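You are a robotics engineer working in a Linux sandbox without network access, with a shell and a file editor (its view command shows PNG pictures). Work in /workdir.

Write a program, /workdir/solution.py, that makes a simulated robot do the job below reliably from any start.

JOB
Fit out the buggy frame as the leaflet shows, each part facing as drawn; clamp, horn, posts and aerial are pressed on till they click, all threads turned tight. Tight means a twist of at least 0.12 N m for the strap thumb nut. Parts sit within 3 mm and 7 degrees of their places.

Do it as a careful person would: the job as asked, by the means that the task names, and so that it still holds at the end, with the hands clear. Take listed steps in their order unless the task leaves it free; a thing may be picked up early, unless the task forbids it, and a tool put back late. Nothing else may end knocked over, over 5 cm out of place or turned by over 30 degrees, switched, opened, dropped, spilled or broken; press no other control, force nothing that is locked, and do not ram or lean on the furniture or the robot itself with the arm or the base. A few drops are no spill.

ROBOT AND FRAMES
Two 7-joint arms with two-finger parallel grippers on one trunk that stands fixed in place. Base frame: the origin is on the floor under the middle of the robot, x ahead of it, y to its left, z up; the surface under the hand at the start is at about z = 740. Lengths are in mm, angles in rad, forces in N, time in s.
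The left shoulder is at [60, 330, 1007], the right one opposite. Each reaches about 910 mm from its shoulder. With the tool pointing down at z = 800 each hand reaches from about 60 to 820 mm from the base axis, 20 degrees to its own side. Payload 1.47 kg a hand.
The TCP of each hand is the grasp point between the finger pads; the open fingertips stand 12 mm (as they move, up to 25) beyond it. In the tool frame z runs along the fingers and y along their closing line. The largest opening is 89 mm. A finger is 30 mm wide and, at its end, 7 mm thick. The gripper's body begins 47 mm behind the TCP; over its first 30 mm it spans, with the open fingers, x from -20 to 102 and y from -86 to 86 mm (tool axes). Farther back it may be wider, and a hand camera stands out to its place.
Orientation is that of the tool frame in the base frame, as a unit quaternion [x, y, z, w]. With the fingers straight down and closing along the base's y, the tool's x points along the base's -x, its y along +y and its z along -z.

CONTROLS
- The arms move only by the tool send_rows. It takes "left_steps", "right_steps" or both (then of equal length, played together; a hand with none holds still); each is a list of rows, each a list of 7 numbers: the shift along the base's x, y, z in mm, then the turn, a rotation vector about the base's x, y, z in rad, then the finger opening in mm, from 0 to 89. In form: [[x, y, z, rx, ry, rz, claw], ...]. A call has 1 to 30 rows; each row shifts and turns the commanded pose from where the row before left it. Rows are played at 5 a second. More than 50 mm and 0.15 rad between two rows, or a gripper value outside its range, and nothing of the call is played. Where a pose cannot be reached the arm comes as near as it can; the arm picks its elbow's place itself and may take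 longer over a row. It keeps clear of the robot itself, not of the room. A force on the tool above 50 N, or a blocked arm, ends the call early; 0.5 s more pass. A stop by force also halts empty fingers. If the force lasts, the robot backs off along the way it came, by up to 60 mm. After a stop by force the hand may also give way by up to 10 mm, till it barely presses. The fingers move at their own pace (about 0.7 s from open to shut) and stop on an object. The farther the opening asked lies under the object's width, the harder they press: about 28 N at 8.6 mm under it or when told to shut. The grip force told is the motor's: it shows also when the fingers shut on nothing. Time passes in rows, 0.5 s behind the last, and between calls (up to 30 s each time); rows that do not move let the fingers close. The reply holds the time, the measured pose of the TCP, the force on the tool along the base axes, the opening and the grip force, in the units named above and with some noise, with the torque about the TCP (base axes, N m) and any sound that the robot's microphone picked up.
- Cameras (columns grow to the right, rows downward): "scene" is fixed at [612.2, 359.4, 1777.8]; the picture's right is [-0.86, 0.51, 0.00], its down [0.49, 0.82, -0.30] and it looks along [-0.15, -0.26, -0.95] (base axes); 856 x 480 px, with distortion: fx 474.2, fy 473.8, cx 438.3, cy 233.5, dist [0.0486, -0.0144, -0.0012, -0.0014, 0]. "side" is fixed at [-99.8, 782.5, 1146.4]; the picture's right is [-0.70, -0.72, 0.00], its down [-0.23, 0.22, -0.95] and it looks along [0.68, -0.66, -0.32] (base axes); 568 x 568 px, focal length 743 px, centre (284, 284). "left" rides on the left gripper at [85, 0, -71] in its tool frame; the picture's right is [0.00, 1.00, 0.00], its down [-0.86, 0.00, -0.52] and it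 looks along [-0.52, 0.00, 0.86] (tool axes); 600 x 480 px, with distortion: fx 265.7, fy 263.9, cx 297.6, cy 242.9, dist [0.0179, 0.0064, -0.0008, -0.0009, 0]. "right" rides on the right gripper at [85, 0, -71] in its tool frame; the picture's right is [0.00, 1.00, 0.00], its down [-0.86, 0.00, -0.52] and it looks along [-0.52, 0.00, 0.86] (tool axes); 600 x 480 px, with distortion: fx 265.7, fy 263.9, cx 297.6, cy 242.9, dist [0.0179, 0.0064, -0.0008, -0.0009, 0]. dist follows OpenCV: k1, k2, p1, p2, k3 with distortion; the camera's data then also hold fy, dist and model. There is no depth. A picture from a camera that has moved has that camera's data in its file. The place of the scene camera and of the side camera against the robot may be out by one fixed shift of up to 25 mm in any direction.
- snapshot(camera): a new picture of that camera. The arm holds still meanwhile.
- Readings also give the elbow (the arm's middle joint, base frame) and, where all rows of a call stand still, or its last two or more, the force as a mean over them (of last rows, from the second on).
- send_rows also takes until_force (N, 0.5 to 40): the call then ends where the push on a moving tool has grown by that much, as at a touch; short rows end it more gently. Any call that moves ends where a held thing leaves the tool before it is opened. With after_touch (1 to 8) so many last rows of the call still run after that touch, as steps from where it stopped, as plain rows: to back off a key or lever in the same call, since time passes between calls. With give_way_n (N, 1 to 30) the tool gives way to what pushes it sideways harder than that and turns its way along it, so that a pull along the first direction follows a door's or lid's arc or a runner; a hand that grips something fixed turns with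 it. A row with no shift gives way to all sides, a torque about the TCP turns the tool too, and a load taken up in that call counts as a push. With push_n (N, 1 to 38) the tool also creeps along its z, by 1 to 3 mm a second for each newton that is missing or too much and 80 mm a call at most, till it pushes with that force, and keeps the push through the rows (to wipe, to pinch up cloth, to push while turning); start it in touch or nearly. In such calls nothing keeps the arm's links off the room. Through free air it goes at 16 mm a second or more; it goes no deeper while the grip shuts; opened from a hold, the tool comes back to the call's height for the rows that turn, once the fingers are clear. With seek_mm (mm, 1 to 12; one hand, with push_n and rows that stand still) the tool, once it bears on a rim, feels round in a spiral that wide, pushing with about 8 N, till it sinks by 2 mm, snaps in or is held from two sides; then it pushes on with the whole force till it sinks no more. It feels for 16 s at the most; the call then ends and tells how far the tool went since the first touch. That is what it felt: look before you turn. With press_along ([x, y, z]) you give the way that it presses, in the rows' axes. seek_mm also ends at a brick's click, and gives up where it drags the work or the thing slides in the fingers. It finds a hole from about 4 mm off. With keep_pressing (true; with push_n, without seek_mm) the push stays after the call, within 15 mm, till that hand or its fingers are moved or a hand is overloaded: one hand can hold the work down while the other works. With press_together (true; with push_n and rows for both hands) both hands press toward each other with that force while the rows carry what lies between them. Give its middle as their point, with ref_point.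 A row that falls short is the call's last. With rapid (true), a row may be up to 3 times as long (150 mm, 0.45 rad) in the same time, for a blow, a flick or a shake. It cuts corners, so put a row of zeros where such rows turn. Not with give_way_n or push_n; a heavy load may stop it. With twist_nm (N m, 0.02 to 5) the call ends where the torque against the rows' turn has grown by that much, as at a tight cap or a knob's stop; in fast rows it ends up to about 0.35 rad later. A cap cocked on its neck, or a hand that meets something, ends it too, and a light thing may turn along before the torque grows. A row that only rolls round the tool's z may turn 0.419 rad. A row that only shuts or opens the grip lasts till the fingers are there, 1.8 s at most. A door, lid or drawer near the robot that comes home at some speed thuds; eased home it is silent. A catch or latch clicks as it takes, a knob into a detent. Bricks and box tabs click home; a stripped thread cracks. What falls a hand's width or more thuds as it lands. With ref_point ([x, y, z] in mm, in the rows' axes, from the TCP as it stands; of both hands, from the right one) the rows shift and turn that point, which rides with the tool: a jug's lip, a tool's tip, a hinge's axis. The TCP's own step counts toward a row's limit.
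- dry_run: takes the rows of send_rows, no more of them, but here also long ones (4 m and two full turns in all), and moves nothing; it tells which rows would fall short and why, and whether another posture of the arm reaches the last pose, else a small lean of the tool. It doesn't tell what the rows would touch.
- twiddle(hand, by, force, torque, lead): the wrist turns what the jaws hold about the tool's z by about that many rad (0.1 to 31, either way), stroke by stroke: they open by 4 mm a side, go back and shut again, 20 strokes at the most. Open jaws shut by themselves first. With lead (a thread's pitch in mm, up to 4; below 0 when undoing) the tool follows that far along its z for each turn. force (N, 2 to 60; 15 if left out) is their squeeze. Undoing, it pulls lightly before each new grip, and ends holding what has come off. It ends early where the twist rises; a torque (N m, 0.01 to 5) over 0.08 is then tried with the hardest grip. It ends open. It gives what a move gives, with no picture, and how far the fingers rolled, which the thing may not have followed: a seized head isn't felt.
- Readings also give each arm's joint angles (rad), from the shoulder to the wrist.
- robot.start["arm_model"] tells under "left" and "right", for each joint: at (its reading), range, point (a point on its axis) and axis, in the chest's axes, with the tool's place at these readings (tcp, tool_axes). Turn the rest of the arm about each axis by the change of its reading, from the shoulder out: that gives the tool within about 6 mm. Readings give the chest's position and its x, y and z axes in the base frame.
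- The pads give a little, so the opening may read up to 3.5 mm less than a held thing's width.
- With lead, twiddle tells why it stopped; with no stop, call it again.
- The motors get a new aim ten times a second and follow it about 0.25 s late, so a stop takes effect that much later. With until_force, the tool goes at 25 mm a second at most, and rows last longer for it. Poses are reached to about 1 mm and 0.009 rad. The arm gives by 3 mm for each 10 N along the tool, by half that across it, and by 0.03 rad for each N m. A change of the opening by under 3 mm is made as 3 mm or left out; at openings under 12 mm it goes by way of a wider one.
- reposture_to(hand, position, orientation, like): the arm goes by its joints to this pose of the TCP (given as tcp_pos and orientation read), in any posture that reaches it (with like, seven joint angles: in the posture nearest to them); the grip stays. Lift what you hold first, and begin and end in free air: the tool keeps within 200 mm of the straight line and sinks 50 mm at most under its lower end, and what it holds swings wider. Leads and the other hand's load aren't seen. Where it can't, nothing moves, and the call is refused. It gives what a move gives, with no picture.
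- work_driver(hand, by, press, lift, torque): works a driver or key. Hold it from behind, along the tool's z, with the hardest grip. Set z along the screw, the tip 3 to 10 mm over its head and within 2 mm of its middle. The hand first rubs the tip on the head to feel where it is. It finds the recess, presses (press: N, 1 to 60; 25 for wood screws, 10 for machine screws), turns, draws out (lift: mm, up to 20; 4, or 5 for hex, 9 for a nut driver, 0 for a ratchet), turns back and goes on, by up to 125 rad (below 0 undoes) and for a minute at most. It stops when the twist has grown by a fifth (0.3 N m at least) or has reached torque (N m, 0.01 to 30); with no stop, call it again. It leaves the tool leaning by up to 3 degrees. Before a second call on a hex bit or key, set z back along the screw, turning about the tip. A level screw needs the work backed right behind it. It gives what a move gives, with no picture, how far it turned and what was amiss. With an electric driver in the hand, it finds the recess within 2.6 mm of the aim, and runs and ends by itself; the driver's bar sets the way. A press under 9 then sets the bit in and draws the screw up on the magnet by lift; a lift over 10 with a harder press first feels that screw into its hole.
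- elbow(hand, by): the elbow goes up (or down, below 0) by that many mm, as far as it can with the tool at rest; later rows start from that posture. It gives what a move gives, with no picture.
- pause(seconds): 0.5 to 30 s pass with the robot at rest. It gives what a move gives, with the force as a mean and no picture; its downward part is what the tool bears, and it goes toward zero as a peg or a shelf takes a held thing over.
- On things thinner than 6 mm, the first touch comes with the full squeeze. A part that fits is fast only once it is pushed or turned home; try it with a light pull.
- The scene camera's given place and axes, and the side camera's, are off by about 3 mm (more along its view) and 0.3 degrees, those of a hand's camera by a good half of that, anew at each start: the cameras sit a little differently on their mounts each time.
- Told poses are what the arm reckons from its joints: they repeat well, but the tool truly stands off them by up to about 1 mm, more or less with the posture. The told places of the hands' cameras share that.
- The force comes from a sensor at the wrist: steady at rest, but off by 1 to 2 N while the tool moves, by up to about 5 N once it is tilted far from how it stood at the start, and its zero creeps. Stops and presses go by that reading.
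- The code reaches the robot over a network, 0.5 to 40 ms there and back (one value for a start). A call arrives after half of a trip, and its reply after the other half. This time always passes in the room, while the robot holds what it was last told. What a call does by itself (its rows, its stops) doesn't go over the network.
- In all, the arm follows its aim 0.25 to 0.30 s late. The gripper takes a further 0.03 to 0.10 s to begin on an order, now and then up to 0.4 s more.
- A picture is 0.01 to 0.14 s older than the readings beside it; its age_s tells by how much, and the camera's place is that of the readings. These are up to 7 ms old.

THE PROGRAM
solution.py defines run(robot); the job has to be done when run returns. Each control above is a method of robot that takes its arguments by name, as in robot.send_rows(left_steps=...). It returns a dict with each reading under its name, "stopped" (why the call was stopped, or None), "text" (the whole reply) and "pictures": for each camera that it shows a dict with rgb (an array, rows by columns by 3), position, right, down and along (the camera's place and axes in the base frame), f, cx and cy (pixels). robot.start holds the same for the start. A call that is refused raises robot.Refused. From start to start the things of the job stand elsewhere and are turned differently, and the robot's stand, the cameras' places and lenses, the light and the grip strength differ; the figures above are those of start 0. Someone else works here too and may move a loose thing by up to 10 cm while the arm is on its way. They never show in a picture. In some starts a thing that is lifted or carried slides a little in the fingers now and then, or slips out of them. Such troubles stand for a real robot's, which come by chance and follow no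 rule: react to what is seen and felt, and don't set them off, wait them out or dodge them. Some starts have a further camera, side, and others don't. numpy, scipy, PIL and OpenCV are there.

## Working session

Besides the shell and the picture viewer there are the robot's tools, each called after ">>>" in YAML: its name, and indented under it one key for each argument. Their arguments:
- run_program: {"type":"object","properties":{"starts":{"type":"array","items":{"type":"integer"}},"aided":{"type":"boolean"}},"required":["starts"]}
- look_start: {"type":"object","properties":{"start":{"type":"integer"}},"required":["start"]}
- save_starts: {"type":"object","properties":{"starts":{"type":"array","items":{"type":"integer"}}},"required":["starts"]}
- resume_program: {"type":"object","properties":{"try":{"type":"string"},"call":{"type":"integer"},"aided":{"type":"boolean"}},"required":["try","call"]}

Start 0 reads:
clock: 0.0
left_tcp_pos: [456.1, 277.7, 992.2]
left_orientation: [0.0, 1.0, 0.0, 0.0]
left_contact_force: [0.0, 0.0, 0.0]
left_torque: [0.0, 0.0, 0.0]
left_opening: 88.8
left_grasp_force: 0.1
left_joint angles: [1.251, -0.478, -0.963, 2.21, -0.412, 1.246, -2.658]
left_elbow: [67.1, 446.0, 1281.0]
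right_tcp_pos: [451.4, -100.7, 984.8]
right_orientation: [-0.001, 1.0, 0.0, 0.0]
right_contact_force: [0.0, 0.0, 0.0]
right_torque: [0.0, 0.0, 0.0]
right_opening: 88.8
right_grasp_force: 0.0
right_joint angles: [0.456, -0.065, 0.072, 2.061, 0.005, 1.145, -2.618]
right_elbow: [88.0, -311.9, 1303.0]
chest position: [-0.1, 0.1, 1007.0]
chest axes: [[1.0, 0.0004, 0.0], [-0.0004, 1.0, 0.0], [0.0, 0.0, 1.0]]
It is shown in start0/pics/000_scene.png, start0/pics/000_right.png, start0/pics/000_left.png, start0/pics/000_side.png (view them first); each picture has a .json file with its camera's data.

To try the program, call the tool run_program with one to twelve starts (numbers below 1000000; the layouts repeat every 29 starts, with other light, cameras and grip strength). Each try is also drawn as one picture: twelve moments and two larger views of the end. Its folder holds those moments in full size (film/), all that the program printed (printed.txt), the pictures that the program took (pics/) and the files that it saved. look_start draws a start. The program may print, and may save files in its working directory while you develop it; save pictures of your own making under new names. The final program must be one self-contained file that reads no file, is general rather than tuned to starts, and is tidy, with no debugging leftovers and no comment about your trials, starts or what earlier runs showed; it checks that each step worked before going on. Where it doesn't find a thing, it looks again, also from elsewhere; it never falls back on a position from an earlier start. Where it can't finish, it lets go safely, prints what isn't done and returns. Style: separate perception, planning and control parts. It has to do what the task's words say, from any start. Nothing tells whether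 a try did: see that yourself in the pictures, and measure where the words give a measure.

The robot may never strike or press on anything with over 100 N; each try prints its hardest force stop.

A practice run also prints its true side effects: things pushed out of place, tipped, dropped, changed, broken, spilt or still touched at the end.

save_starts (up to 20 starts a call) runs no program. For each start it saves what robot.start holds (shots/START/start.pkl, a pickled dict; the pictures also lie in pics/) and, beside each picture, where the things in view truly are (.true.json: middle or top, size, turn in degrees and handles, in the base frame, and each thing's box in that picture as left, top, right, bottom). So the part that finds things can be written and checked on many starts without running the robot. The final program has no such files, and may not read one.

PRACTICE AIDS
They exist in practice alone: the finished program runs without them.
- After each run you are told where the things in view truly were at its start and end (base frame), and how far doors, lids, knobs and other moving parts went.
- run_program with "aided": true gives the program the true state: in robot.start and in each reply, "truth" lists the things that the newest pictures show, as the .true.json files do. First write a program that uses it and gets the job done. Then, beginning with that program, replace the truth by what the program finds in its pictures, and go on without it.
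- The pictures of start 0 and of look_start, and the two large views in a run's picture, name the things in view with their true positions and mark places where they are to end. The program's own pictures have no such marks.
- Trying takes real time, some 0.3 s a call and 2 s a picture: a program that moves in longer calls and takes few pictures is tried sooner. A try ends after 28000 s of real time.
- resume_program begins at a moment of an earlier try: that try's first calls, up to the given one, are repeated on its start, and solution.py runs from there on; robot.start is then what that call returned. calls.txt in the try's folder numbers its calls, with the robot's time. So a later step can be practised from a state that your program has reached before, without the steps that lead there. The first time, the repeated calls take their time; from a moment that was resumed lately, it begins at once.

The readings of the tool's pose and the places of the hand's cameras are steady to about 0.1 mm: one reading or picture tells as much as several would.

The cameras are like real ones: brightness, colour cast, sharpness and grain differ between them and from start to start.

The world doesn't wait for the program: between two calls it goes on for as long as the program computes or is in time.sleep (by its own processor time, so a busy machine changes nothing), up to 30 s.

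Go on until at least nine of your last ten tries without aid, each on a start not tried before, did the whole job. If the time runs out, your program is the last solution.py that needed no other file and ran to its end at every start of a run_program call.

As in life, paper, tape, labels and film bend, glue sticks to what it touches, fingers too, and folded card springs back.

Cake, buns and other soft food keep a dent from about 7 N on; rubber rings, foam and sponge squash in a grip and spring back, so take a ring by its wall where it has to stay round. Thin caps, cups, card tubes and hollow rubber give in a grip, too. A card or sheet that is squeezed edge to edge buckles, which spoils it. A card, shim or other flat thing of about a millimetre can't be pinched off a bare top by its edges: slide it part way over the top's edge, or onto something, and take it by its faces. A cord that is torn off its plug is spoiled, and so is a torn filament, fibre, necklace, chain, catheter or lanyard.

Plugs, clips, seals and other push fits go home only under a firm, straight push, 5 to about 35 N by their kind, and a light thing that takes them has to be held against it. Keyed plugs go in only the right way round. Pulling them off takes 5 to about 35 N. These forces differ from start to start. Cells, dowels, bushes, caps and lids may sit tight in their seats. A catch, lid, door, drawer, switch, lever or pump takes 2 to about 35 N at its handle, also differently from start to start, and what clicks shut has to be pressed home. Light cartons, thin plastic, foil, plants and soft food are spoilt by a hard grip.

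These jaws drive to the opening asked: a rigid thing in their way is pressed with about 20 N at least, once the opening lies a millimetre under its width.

```bash
cd /workdir; ls -laR . | head -50; nproc; free -g; python3 -c "import cv2, numpy, scipy; print(cv2.__version__, numpy.__version__, scipy.__version__)"; cat start0/pics/*.json
```

```text
.:
total 16
drwxr-xr-x  4 agent agent 4096 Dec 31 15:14 .
drwxr-xr-x 22 root  root  4096 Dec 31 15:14 ..
drwxr-xr-x  2 agent agent 4096 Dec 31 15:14 pics
drwxr-xr-x  3 agent agent 4096 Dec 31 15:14 start0

./pics:
total 8
drwxr-xr-x 2 agent agent 4096 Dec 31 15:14 .
drwxr-xr-x 4 agent agent 4096 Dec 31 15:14 ..

./start0:
total 12
drwxr-xr-x 3 agent agent 4096 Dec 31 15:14 .
drwxr-xr-x 4 agent agent 4096 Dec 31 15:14 ..
drwxr-xr-x 2 agent agent 4096 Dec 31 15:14 pics

./start0/pics:
total 1916
drwxr-xr-x 2 agent agent   4096 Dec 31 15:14 .
drwxr-xr-x 3 agent agent   4096 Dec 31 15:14 ..
-rw-r--r-- 1 agent agent    271 Jan  1  1970 000_left.json
-rw-r--r-- 1 agent agent 440866 Jan  1  1970 000_left.png
-rw-r--r-- 1 agent agent    272 Jan  1  1970 000_right.json
-rw-r--r-- 1 agent agent 417077 Jan  1  1970 000_right.png
-rw-r--r-- 1 agent agent    275 Jan  1  1970 000_scene.json
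-rw-r--r-- 1 agent agent 589352 Jan  1  1970 000_scene.png
-rw-r--r-- 1 agent agent    197 Jan  1  1970 000_side.json
-rw-r--r-- 1 agent agent 487393 Jan  1  1970 000_side.png
2
               total        used        free      shared  buff/cache   available
Mem:               3           0           3           0           0           3
Swap:              0           0           0
4.12.0 2.3.5 1.16.1
{"position": [372.2, 276.8, 1064.6], "right": [-0.0012, 1.0, 0.0001], "down": [0.8561, 0.001, 0.5168], "along": [0.5168, 0.0007, -0.8561], "f": 265.7, "cx": 297.6, "cy": 242.9, "fy": 263.9, "dist": [0.0179, 0.0064, -0.0008, -0.0009, 0], "model": "radial", "age_s": 0.031}{"position": [366.7, -100.3, 1055.1], "right": [-0.0024, 1.0, -0.0005], "down": [0.856, 0.0024, 0.5169], "along": [0.5169, 0.0009, -0.856], "f": 265.7, "cx": 297.6, "cy": 242.9, "fy": 263.9, "dist": [0.0179, 0.0064, -0.0008, -0.0009, 0], "model": "radial", "age_s": 0.048}{"position": [612.2, 359.4, 1777.8], "right": [-0.8611, 0.5085, 0.0], "down": [0.4854, 0.822, -0.2978], "along": [-0.1514, -0.2564, -0.9546], "f": 474.2, "cx": 438.3, "cy": 233.5, "fy": 473.8, "dist": [0.0486, -0.0144, -0.0012, -0.0014, 0], "model": "radial", "age_s": 0.045}{"position": [-99.8, 782.5, 1146.4], "right": [-0.6962, -0.7178, 0.0], "down": [-0.2319, 0.2249, -0.9464], "along": [0.6793, -0.6589, -0.3231], "f": 743.4, "cx": 284.0, "cy": 284.0, "age_s": 0.042}
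```

View /workdir/start0/pics/000_scene.png

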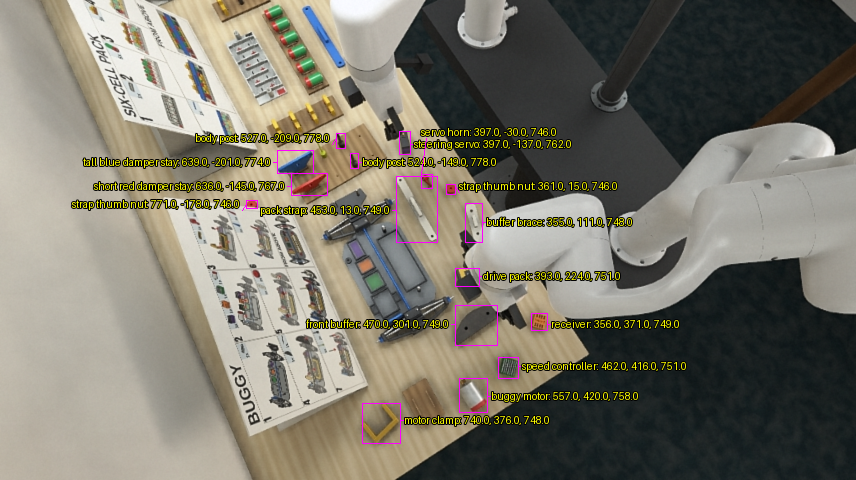

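View /workdir/start0/pics/000_right.png

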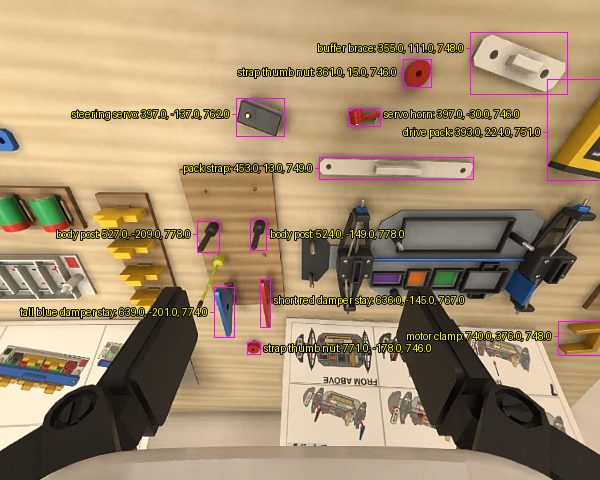

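View /workdir/start0/pics/000_left.png

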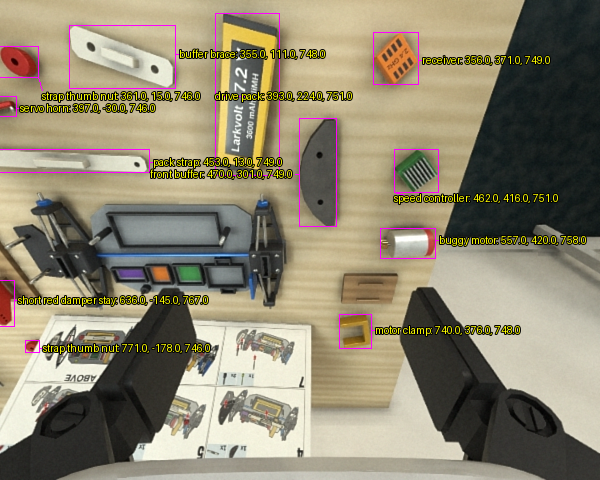

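View /workdir/start0/pics/000_side.png

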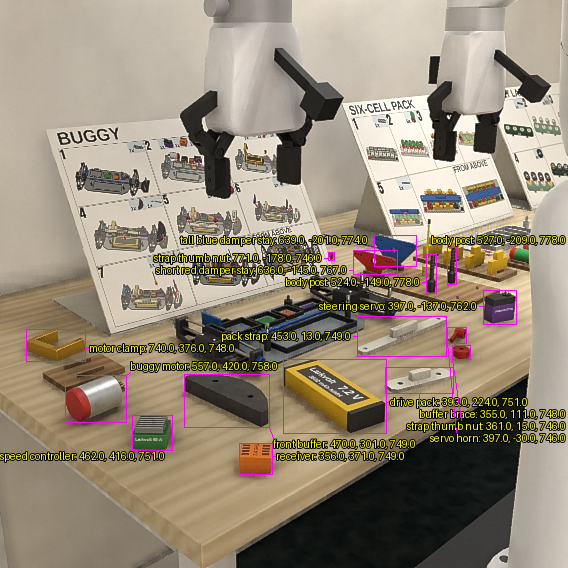

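>>> save_starts:
  starts: [0,1,2,3,4,5,6,7,8,9,10,11,12,13,14,15,16,17,18,19]

```text
shots/0: start.pkl, pics/000_scene.true.json, pics/000_right.true.json, pics/000_left.true.json, pics/000_side.true.json
shots/1: start.pkl, pics/000_scene.true.json, pics/000_right.true.json, pics/000_left.true.json, pics/000_side.true.json
shots/2: start.pkl, pics/000_scene.true.json, pics/000_right.true.json, pics/000_left.true.json, pics/000_side.true.json
shots/3: start.pkl, pics/000_scene.true.json, pics/000_right.true.json, pics/000_left.true.json, pics/000_side.true.json
shots/4: start.pkl, pics/000_scene.true.json, pics/000_right.true.json, pics/000_left.true.json, pics/000_side.true.json
shots/5: start.pkl, pics/000_scene.true.json, pics/000_right.true.json, pics/000_left.true.json, pics/000_side.true.json
shots/6: start.pkl, pics/000_scene.true.json, pics/000_right.true.json, pics/000_left.true.json, pics/000_side.true.json
shots/7: start.pkl, pics/000_scene.true.json, pics/000_right.true.json, pics/000_left.true.json, pics/000_side.true.json
shots/8: start.pkl, pics/000_scene.true.json, pics/000_right.true.json, pics/000_left.true.json, pics/000_side.true.json
shots/9: start.pkl, pics/000_scene.true.json, pics/000_right.true.json, pics/000_left.true.json, pics/000_side.true.json
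shots/10: start.pkl, pics/000_scene.true.json, pics/000_right.true.json, pics/000_left.true.json, pics/000_side.true.json
shots/11: start.pkl, pics/000_scene.true.json, pics/000_right.true.json, pics/000_left.true.json, pics/000_side.true.json
shots/12: start.pkl, pics/000_scene.true.json, pics/000_right.true.json, pics/000_left.true.json, pics/000_side.true.json
shots/13: start.pkl, pics/000_scene.true.json, pics/000_right.true.json, pics/000_left.true.json, pics/000_side.true.json
shots/14: start.pkl, pics/000_scene.true.json, pics/000_right.true.json, pics/000_left.true.json, pics/000_side.true.json
shots/15: start.pkl, pics/000_scene.true.json, pics/000_right.true.json, pics/000_left.true.json, pics/000_side.true.json
shots/16: start.pkl, pics/000_scene.true.json, pics/000_right.true.json, pics/000_left.true.json, pics/000_side.true.json
shots/17: start.pkl, pics/000_scene.true.json, pics/000_right.true.json, pics/000_left.true.json, pics/000_side.true.json
shots/18: start.pkl, pics/000_scene.true.json, pics/000_right.true.json, pics/000_left.true.json, pics/000_side.true.json
shots/19: start.pkl, pics/000_scene.true.json, pics/000_right.true.json, pics/000_left.true.json, pics/000_side.true.json
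```

>>> save_starts:
  starts: [20,21,22,23,24,25,26,27,28]

```text
shots/20: start.pkl, pics/000_scene.true.json, pics/000_right.true.json, pics/000_left.true.json, pics/000_side.true.json
shots/21: start.pkl, pics/000_scene.true.json, pics/000_right.true.json, pics/000_left.true.json, pics/000_side.true.json
shots/22: start.pkl, pics/000_scene.true.json, pics/000_right.true.json, pics/000_left.true.json, pics/000_side.true.json
shots/23: start.pkl, pics/000_scene.true.json, pics/000_right.true.json, pics/000_left.true.json, pics/000_side.true.json
shots/24: start.pkl, pics/000_scene.true.json, pics/000_right.true.json, pics/000_left.true.json, pics/000_side.true.json
shots/25: start.pkl, pics/000_scene.true.json, pics/000_right.true.json, pics/000_left.true.json, pics/000_side.true.json
shots/26: start.pkl, pics/000_scene.true.json, pics/000_right.true.json, pics/000_left.true.json, pics/000_side.true.json
shots/27: start.pkl, pics/000_scene.true.json, pics/000_right.true.json, pics/000_left.true.json, pics/000_side.true.json
shots/28: start.pkl, pics/000_scene.true.json, pics/000_right.true.json, pics/000_left.true.json, pics/000_side.true.json
```

```bash
cd /workdir; ls shots/0/pics; python3 -c "
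import json,pickle
d=json.load(open('shots/0/pics/000_scene.true.json'))
print(type(d))
for t in (d if isinstance(d,list) else d.items()): print(t)
s=pickle.load(open('shots/0/start.pkl','rb'))
for k,v in s.items():
    if k!='pictures': print(k, v)
print({k:{kk:(vv if kk!='rgb' else vv.shape) for kk,vv in v.items()} for k,v in s['pictures'].items()})
"
```

```text
000_left.json
000_left.png
000_left.true.json
000_right.json
000_right.png
000_right.true.json
000_scene.json
000_scene.png
000_scene.true.json
000_side.json
000_side.png
000_side.true.json
<class 'dict'>
('time_s', 0.0)
('things', [{'name': 'buggy motor', 'centre': [557.0, 420.0, 758.0], 'size': [63.0, 36.0, 36.0], 'yaw': 94.0, 'tilt': 0, 'foot_top_z': [740.0, 776.0], 'box': [459, 378, 487, 412]}, {'name': 'speed controller', 'centre': [462.0, 416.0, 751.0], 'size': [34.0, 32.0, 23.0], 'yaw': 44.0, 'tilt': 0, 'foot_top_z': [740.0, 763.0], 'box': [498, 357, 518, 378]}, {'name': 'receiver', 'centre': [356.0, 371.0, 749.0], 'size': [26.0, 30.0, 18.0], 'yaw': -46.0, 'tilt': 0, 'foot_top_z': [740.0, 758.0], 'box': [531, 313, 547, 330]}, {'name': 'steering servo', 'centre': [397.0, -137.0, 762.0], 'size': [40.0, 20.0, 44.0], 'yaw': -110.0, 'tilt': 0, 'foot_top_z': [740.0, 783.0], 'box': [399, 131, 410, 154]}, {'name': 'drive pack', 'centre': [393.0, 224.0, 751.0], 'size': [132.0, 46.0, 23.0], 'yaw': 168.0, 'tilt': 0, 'foot_top_z': [740.0, 763.0], 'box': [455, 268, 479, 286]}, {'name': 'pack strap', 'centre': [453.0, 13.0, 749.0], 'size': [176.0, 18.0, 18.0], 'yaw': -92.0, 'tilt': 0, 'foot_top_z': [740.0, 758.0], 'box': [396, 176, 437, 242]}, {'name': 'front buffer', 'centre': [470.0, 301.0, 749.0], 'size': [41.0, 124.0, 18.0], 'yaw': -86.0, 'tilt': 0, 'foot_top_z': [740.0, 758.0], 'box': [455, 305, 497, 345]}, {'name':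 'buffer brace', 'centre': [355.0, 111.0, 748.0], 'size': [24.0, 90.0, 16.0], 'yaw': 163.0, 'tilt': 0, 'foot_top_z': [740.0, 756.0], 'box': [465, 203, 482, 242]}, {'name': 'short red damper stay', 'centre': [636.0, -145.0, 767.0], 'size': [5.0, 84.0, 38.0], 'yaw': -87.0, 'tilt': 0, 'foot_top_z': [748.0, 786.0], 'box': [291, 173, 327, 195]}, {'name': 'tall blue damper stay', 'centre': [639.0, -201.0, 774.0], 'size': [5.0, 84.0, 52.0], 'yaw': -87.0, 'tilt': 0, 'foot_top_z': [748.0, 800.0], 'box': [277, 150, 313, 173]}, {'name': 'motor clamp', 'centre': [740.0, 376.0, 748.0], 'size': [16.0, 60.0, 46.0], 'yaw': 102.0, 'tilt': 90, 'foot_top_z': [740.0, 756.0], 'box': [362, 403, 400, 443]}, {'name': 'strap thumb nut', 'centre': [361.0, 15.0, 746.0], 'size': [22.0, 21.0, 12.0], 'yaw': 72.0, 'tilt': 0, 'foot_top_z': [740.0, 752.0], 'box': [446, 184, 455, 194]}, {'name': 'body post', 'centre': [524.0, -149.0, 778.0], 'size': [14.0, 14.0, 60.0], 'yaw': -87.0, 'tilt': 0, 'foot_top_z': [748.0, 808.0], 'box': [350, 153, 358, 168]}, {'name': 'strap thumb nut', 'centre': [771.0, -178.0, 746.0], 'size': [22.0, 21.0, 12.0], 'yaw': -18.0, 'tilt': 0, 'foot_top_z': [740.0, 752.0], 'box': [246, 200, 257, 208]}, {'name': 'body post', 'centre': [527.0, -209.0, 778.0], 'size': [14.0, 14.0, 60.0], 'yaw': -87.0, 'tilt': 0, 'foot_top_z': [748.0, 808.0], 'box': [336, 133, 345, 148]}, {'name': 'servo horn', 'centre': [397.0, -30.0, 746.0], 'size': [14.0, 32.0, 17.0], 'yaw': 104.0, 'tilt': 90, 'foot_top_z': [737.0, 755.0], 'box': [421, 174, 432, 188]}])
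stopped None
text clock: 0.0
left_tcp_pos: [456.1, 277.7, 992.2]
left_orientation: [0.0, 1.0, 0.0, 0.0]
left_contact_force: [0.0, 0.0, 0.0]
left_torque: [0.0, 0.0, 0.0]
left_opening: 88.8
left_grasp_force: 0.1
left_joint angles: [1.251, -0.478, -0.963, 2.21, -0.412, 1.246, -2.658]
left_elbow: [67.1, 446.0, 1281.0]
right_tcp_pos: [451.4, -100.7, 984.8]
right_orientation: [-0.001, 1.0, 0.0, 0.0]
right_contact_force: [0.0, 0.0, 0.0]
right_torque: [0.0, 0.0, 0.0]
right_opening: 88.8
right_grasp_force: 0.0
right_joint angles: [0.456, -0.065, 0.072, 2.061, 0.005, 1.145, -2.618]
right_elbow: [88.0, -311.9, 1303.0]
chest position: [-0.1, 0.1, 1007.0]
chest axes: [[1.0, 0.0004, 0.0], [-0.0004, 1.0, 0.0], [0.0, 0.0, 1.0]]
clock 0.0
left_tcp_pos [456.1, 277.7, 992.2]
left_orientation [0.0, 1.0, 0.0, 0.0]
left_contact_force [0.0, 0.0, 0.0]
left_torque [0.0, 0.0, 0.0]
left_opening 88.8
left_grasp_force 0.1
left_joint angles [1.251, -0.478, -0.963, 2.21, -0.412, 1.246, -2.658]
left_elbow [67.1, 446.0, 1281.0]
right_tcp_pos [451.4, -100.7, 984.8]
right_orientation [-0.001, 1.0, 0.0, 0.0]
right_contact_force [0.0, 0.0, 0.0]
right_torque [0.0, 0.0, 0.0]
right_opening 88.8
right_grasp_force 0.0
right_joint angles [0.456, -0.065, 0.072, 2.061, 0.005, 1.145, -2.618]
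right_elbow [88.0, -311.9, 1303.0]
chest position [-0.1, 0.1, 1007.0]
chest axes [[1.0, 0.0004, 0.0], [-0.0004, 1.0, 0.0], [0.0, 0.0, 1.0]]
arm_model {'left': {'at': [1.25227, -0.47874, -0.96395, 2.21046, -0.41137, 1.24651, -2.65849], 'range': [[-3.05433, 3.05433], [-2.02458, 2.05949], [-3.05433, 3.05433], [-0.05236, 3.15905], [-3.05433, 3.05433], [-1.65806, 3.10669], [-3.05433, 3.05433]], 'point': [[60.0, 330.0, 0.0], [60.0, 330.0, 0.0], [17.7, 458.2, 260.1], [67.0, 446.5, 273.9], [388.9, 312.5, 231.9], [388.9, 312.5, 231.9], [456.2, 277.3, 134.9]], 'axis': [[0.0, 0.0, -1.0], [0.9497, 0.3132, 0.0], [0.1443, -0.4375, -0.8876], [0.3131, 0.8711, -0.3784], [-0.8393, 0.4403, 0.319], [0.4648, 0.8854, 0.0006], [0.0001, -0.0007, 1.0]], 'slides': [False, False, False, False, False, False, False], 'tcp': [456.2, 277.4, -14.9], 'tool_axes': [[-1.0, 0.0002, 0.0001], [0.0002, 1.0, 0.0007], [-0.0001, 0.0007, -1.0]]}, 'right': {'at': [0.45501, -0.06423, 0.07226, 2.06141, 0.00559, 1.14441, -2.61764], 'range': [[-3.05433, 3.05433], [-2.02458, 2.05949], [-3.05433, 3.05433], [-0.05236, 3.15905], [-3.05433, 3.05433], [-1.65806, 3.10669], [-3.05433, 3.05433]], 'point': [[60.0, -330.0, 0.0], [60.0, -330.0, 0.0], [43.1, -338.3, 292.4], [88.4, -311.9, 295.8], [385.7, -139.2, 224.6], [385.7, -139.2, 224.6], [451.5, -101.1, 127.6]], 'axis': [[0.0, 0.0, 1.0], [-0.4395, 0.8982, 0.0], [-0.0577, -0.0282, 0.9979], [-0.5031, 0.8642, -0.0046], [0.7878, 0.4564, -0.4137], [-0.5011, 0.8654, 0.0004], [-0.0003, 0.0002, -1.0]], 'slides': [False, False, False, False, False, False, False], 'tcp': [451.4, -101.0, -22.2], 'tool_axes': [[-1.0, -0.0009, 0.0004], [-0.0009, 1.0, 0.0002], [-0.0003, 0.0002, -1.0]]}}
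{'scene': {'position': array([ 612.2,  359.4, 1777.8]), 'right': array([-0.8611,  0.5085,  0.    ]), 'down': array([ 0.4854,  0.822 , -0.2978]), 'along': array([-0.1514, -0.2564, -0.9546]), 'f': 474.2, 'cx': 438.3, 'cy': 233.5, 'fy': 473.8, 'dist': array([ 0.0486, -0.0144, -0.0012, -0.0014,  0.    ]), 'model': 'radial', 'age_s': 0.045, 'rgb': (480, 856, 3)}, 'right': {'position': array([ 366.7, -100.3, 1055.1]), 'right': array([-2.4e-03,  1.0e+00, -5.0e-04]), 'down': array([0.856 , 0.0024, 0.5169]), 'along': array([ 0.5169,  0.0009, -0.856 ]), 'f': 265.7, 'cx': 297.6, 'cy': 242.9, 'fy': 263.9, 'dist': array([ 0.0179,  0.0064, -0.0008, -0.0009,  0.    ]), 'model': 'radial', 'age_s': 0.048, 'rgb': (480, 600, 3)}, 'left': {'position': array([ 372.2,  276.8, 1064.6]), 'right': array([-1.2e-03,  1.0e+00,  1.0e-04]), 'down': array([0.8561, 0.001 , 0.5168]), 'along': array([ 5.168e-01,  7.000e-04, -8.561e-01]), 'f': 265.7, 'cx': 297.6, 'cy': 242.9, 'fy': 263.9, 'dist': array([ 0.0179,  0.0064, -0.0008, -0.0009,  0.    ]), 'model': 'radial', 'age_s': 0.031, 'rgb': (480, 600, 3)}, 'side': {'position': array([ -99.8,  782.5, 1146.4]), 'right': array([-0.6962, -0.7178,  0.    ]), 'down': array([-0.2319,  0.2249, -0.9464]), 'along': array([ 0.6793, -0.6589, -0.3231]), 'f': 743.4, 'cx': 284.0, 'cy': 284.0, 'age_s': 0.042, 'rgb': (568, 568, 3)}}
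```

```bash
cd /workdir; mkdir -p dev out; cat > dev/mont.py <<'EOF'
import sys, cv2, numpy as np
def montage(ims, cols, scale=1.0, labels=None):
    ims=[cv2.resize(i,None,fx=scale,fy=scale,interpolation=cv2.INTER_AREA if scale<1 else cv2.INTER_CUBIC) if scale!=1 else i.copy() for i in ims]
    h=max(i.shape[0] for i in ims); w=max(i.shape[1] for i in ims)
    rows=(len(ims)+cols-1)//cols
    out=np.zeros((rows*h,cols*w,3),np.uint8)
    for k,i in enumerate(ims):
        if i.ndim==2: i=cv2.cvtColor(i,cv2.COLOR_GRAY2BGR)
        if labels: cv2.putText(i,str(labels[k]),(4,16),0,0.55,(0,0,0),3); cv2.putText(i,str(labels[k]),(4,16),0,0.55,(0,255,255),1)
        out[k//cols*h:k//cols*h+i.shape[0],k%cols*w:k%cols*w+i.shape[1]]=i
    return out
if __name__=='__main__':
    out,cols,scale=sys.argv[1],int(sys.argv[2]),float(sys.argv[3])
    fs=sys.argv[4:]
    cv2.imwrite(out,montage([cv2.imread(f) for f in fs],cols,scale,[f[-28:] for f in fs]))
EOF
python3 dev/mont.py out/m1.png 2 1 shots/{0,1,2,3,4,5}/pics/000_scene.png
python3 dev/mont.py out/m2.png 3 1 shots/{0,1,2,3,4,5}/pics/000_side.png
python3 - <<'EOF'
import json,glob
for s in range(29):
    T={}
    for c in ['scene','left','right','side']:
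        try: d=json.load(open(f'shots/{s}/pics/000_{c}.true.json'))
        except: print('no',c); continue
        for t in d['things']: T[(t['name'],tuple(t['centre']))]=t
    print('==',s,len(T))
    if s<4:
        for k,t in sorted(T.items()): print('  ',t['name'],t['centre'],t['size'],t['yaw'],t['tilt'],t['foot_top_z'], {k:v for k,v in t.items() if k not in('name','centre','size','yaw','tilt','foot_top_z','box')})
EOF
```

```text
== 0 16
   body post [524.0, -149.0, 778.0] [14.0, 14.0, 60.0] -87.0 0 [748.0, 808.0] {}
   body post [527.0, -209.0, 778.0] [14.0, 14.0, 60.0] -87.0 0 [748.0, 808.0] {}
   buffer brace [355.0, 111.0, 748.0] [24.0, 90.0, 16.0] 163.0 0 [740.0, 756.0] {}
   buggy motor [557.0, 420.0, 758.0] [63.0, 36.0, 36.0] 94.0 0 [740.0, 776.0] {}
   drive pack [393.0, 224.0, 751.0] [132.0, 46.0, 23.0] 168.0 0 [740.0, 763.0] {}
   front buffer [470.0, 301.0, 749.0] [41.0, 124.0, 18.0] -86.0 0 [740.0, 758.0] {}
   motor clamp [740.0, 376.0, 748.0] [16.0, 60.0, 46.0] 102.0 90 [740.0, 756.0] {}
   pack strap [453.0, 13.0, 749.0] [176.0, 18.0, 18.0] -92.0 0 [740.0, 758.0] {}
   receiver [356.0, 371.0, 749.0] [26.0, 30.0, 18.0] -46.0 0 [740.0, 758.0] {}
   servo horn [397.0, -30.0, 746.0] [14.0, 32.0, 17.0] 104.0 90 [737.0, 755.0] {}
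   short red damper stay [636.0, -145.0, 767.0] [5.0, 84.0, 38.0] -87.0 0 [748.0, 786.0] {}
   speed controller [462.0, 416.0, 751.0] [34.0, 32.0, 23.0] 44.0 0 [740.0, 763.0] {}
   steering servo [397.0, -137.0, 762.0] [40.0, 20.0, 44.0] -110.0 0 [740.0, 783.0] {}
   strap thumb nut [361.0, 15.0, 746.0] [22.0, 21.0, 12.0] 72.0 0 [740.0, 752.0] {}
   strap thumb nut [771.0, -178.0, 746.0] [22.0, 21.0, 12.0] -18.0 0 [740.0, 752.0] {}
   tall blue damper stay [639.0, -201.0, 774.0] [5.0, 84.0, 52.0] -87.0 0 [748.0, 800.0] {}
== 1 16
   body post [527.0, -254.0, 778.0] [14.0, 14.0, 60.0] -92.0 0 [748.0, 808.0] {}
   body post [528.0, -194.0, 778.0] [14.0, 14.0, 60.0] -92.0 0 [748.0, 808.0] {}
   buffer brace [364.0, -25.0, 748.0] [24.0, 90.0, 16.0] 67.0 0 [740.0, 756.0] {}
   buggy motor [833.0, 365.0, 758.0] [63.0, 36.0, 36.0] 89.0 0 [740.0, 776.0] {}
   drive pack [389.0, 171.0, 751.0] [132.0, 46.0, 23.0] -28.0 0 [740.0, 763.0] {}
   front buffer [544.0, 280.0, 749.0] [41.0, 124.0, 18.0] -97.0 0 [740.0, 758.0] {}
   motor clamp [459.0, 364.0, 748.0] [16.0, 60.0, 46.0] -150.0 90 [740.0, 756.0] {}
   pack strap [444.0, -62.0, 749.0] [176.0, 18.0, 18.0] -84.0 0 [740.0, 758.0] {}
   receiver [437.0, 260.0, 749.0] [26.0, 30.0, 18.0] 170.0 0 [740.0, 758.0] {}
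   servo horn [376.0, 55.0, 746.0] [14.0, 32.0, 17.0] 135.0 90 [737.0, 755.0] {}
   short red damper stay [640.0, -199.0, 767.0] [5.0, 84.0, 38.0] -92.0 0 [748.0, 786.0] {}
   speed controller [370.0, 271.0, 751.0] [34.0, 32.0, 23.0] -37.0 0 [740.0, 763.0] {}
   steering servo [360.0, -138.0, 762.0] [40.0, 20.0, 44.0] -55.0 0 [740.0, 783.0] {}
   strap thumb nut [358.0, -245.0, 746.0] [22.0, 21.0, 12.0] 149.0 0 [740.0, 752.0] {}
   strap thumb nut [777.0, -207.0, 746.0] [22.0, 21.0, 12.0] 180.0 0 [740.0, 752.0] {}
   tall blue damper stay [639.0, -255.0, 774.0] [5.0, 84.0, 52.0] -92.0 0 [748.0, 800.0] {}
== 2 16
   body post [549.0, -432.0, 778.0] [14.0, 14.0, 60.0] -94.0 0 [748.0, 808.0] {}
   body post [554.0, -372.0, 778.0] [14.0, 14.0, 60.0] -94.0 0 [748.0, 808.0] {}
   buffer brace [367.0, -205.0, 748.0] [24.0, 90.0, 16.0] -14.0 0 [740.0, 756.0] {}
   buggy motor [835.0, 135.0, 758.0] [63.0, 36.0, 36.0] 49.0 0 [740.0, 776.0] {}
   drive pack [428.0, 45.0, 751.0] [132.0, 46.0, 23.0] -84.0 0 [740.0, 763.0] {}
   front buffer [330.0, -34.0, 749.0] [41.0, 124.0, 18.0] 173.0 0 [740.0, 758.0] {}
   motor clamp [353.0, 85.0, 748.0] [16.0, 60.0, 46.0] -156.0 90 [740.0, 756.0] {}
   pack strap [431.0, -195.0, 749.0] [176.0, 18.0, 18.0] 82.0 0 [740.0, 758.0] {}
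   receiver [561.0, 224.0, 749.0] [26.0, 30.0, 18.0] 117.0 0 [740.0, 758.0] {}
   servo horn [476.0, -319.0, 746.0] [14.0, 32.0, 17.0] 178.0 90 [737.0, 755.0] {}
   short red damper stay [665.0, -382.0, 767.0] [5.0, 84.0, 38.0] -94.0 0 [748.0, 786.0] {}
   speed controller [471.0, 152.0, 751.0] [34.0, 32.0, 23.0] 175.0 0 [740.0, 763.0] {}
   steering servo [345.0, -397.0, 762.0] [40.0, 20.0, 44.0] 101.0 0 [740.0, 783.0] {}
   strap thumb nut [314.0, -137.0, 746.0] [22.0, 21.0, 12.0] -30.0 0 [740.0, 752.0] {}
   strap thumb nut [441.0, -337.0, 746.0] [22.0, 21.0, 12.0] -30.0 0 [740.0, 752.0] {}
   tall blue damper stay [661.0, -438.0, 774.0] [5.0, 84.0, 52.0] -94.0 0 [748.0, 800.0] {}
== 3 16
   body post [481.0, -158.0, 778.0] [14.0, 14.0, 60.0] -86.0 0 [748.0, 808.0] {}
   body post [485.0, -217.0, 778.0] [14.0, 14.0, 60.0] -86.0 0 [748.0, 808.0] {}
   buffer brace [298.0, -18.0, 748.0] [24.0, 90.0, 16.0] -20.0 0 [740.0, 756.0] {}
   buggy motor [452.0, 378.0, 758.0] [63.0, 36.0, 36.0] 171.0 0 [740.0, 776.0] {}
   drive pack [335.0, 238.0, 751.0] [132.0, 46.0, 23.0] -168.0 0 [740.0, 763.0] {}
   front buffer [732.0, 380.0, 749.0] [41.0, 124.0, 18.0] 60.0 0 [740.0, 758.0] {}
   motor clamp [314.0, 385.0, 748.0] [16.0, 60.0, 46.0] 51.0 90 [740.0, 756.0] {}
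   pack strap [362.0, -3.0, 749.0] [176.0, 18.0, 18.0] -95.0 0 [740.0, 758.0] {}
   receiver [293.0, 73.0, 749.0] [26.0, 30.0, 18.0] -170.0 0 [740.0, 758.0] {}
   servo horn [683.0, -209.0, 746.0] [14.0, 32.0, 17.0] -69.0 90 [737.0, 755.0] {}
   short red damper stay [592.0, -152.0, 767.0] [5.0, 84.0, 38.0] -86.0 0 [748.0, 786.0] {}
   speed controller [514.0, 315.0, 751.0] [34.0, 32.0, 23.0] 4.0 0 [740.0, 763.0] {}
   steering servo [290.0, -114.0, 762.0] [40.0, 20.0, 44.0] -6.0 0 [740.0, 783.0] {}
   strap thumb nut [399.0, -178.0, 748.0] [22.0, 21.0, 12.0] 150.0 21 [737.0, 759.0] {}
   strap thumb nut [771.0, -198.0, 746.0] [22.0, 21.0, 12.0] -63.0 0 [740.0, 752.0] {}
   tall blue damper stay [596.0, -208.0, 774.0] [5.0, 84.0, 52.0] -86.0 0 [748.0, 800.0] {}
== 4 16
== 5 16
== 6 16
== 7 16
== 8 16
== 9 16
== 10 16
== 11 16
== 12 16
== 13 16
== 14 16
== 15 16
== 16 16
== 17 16
== 18 16
== 19 16
== 20 16
== 21 16
== 22 16
== 23 16
== 24 16
== 25 16
== 26 16
== 27 16
== 28 16
```

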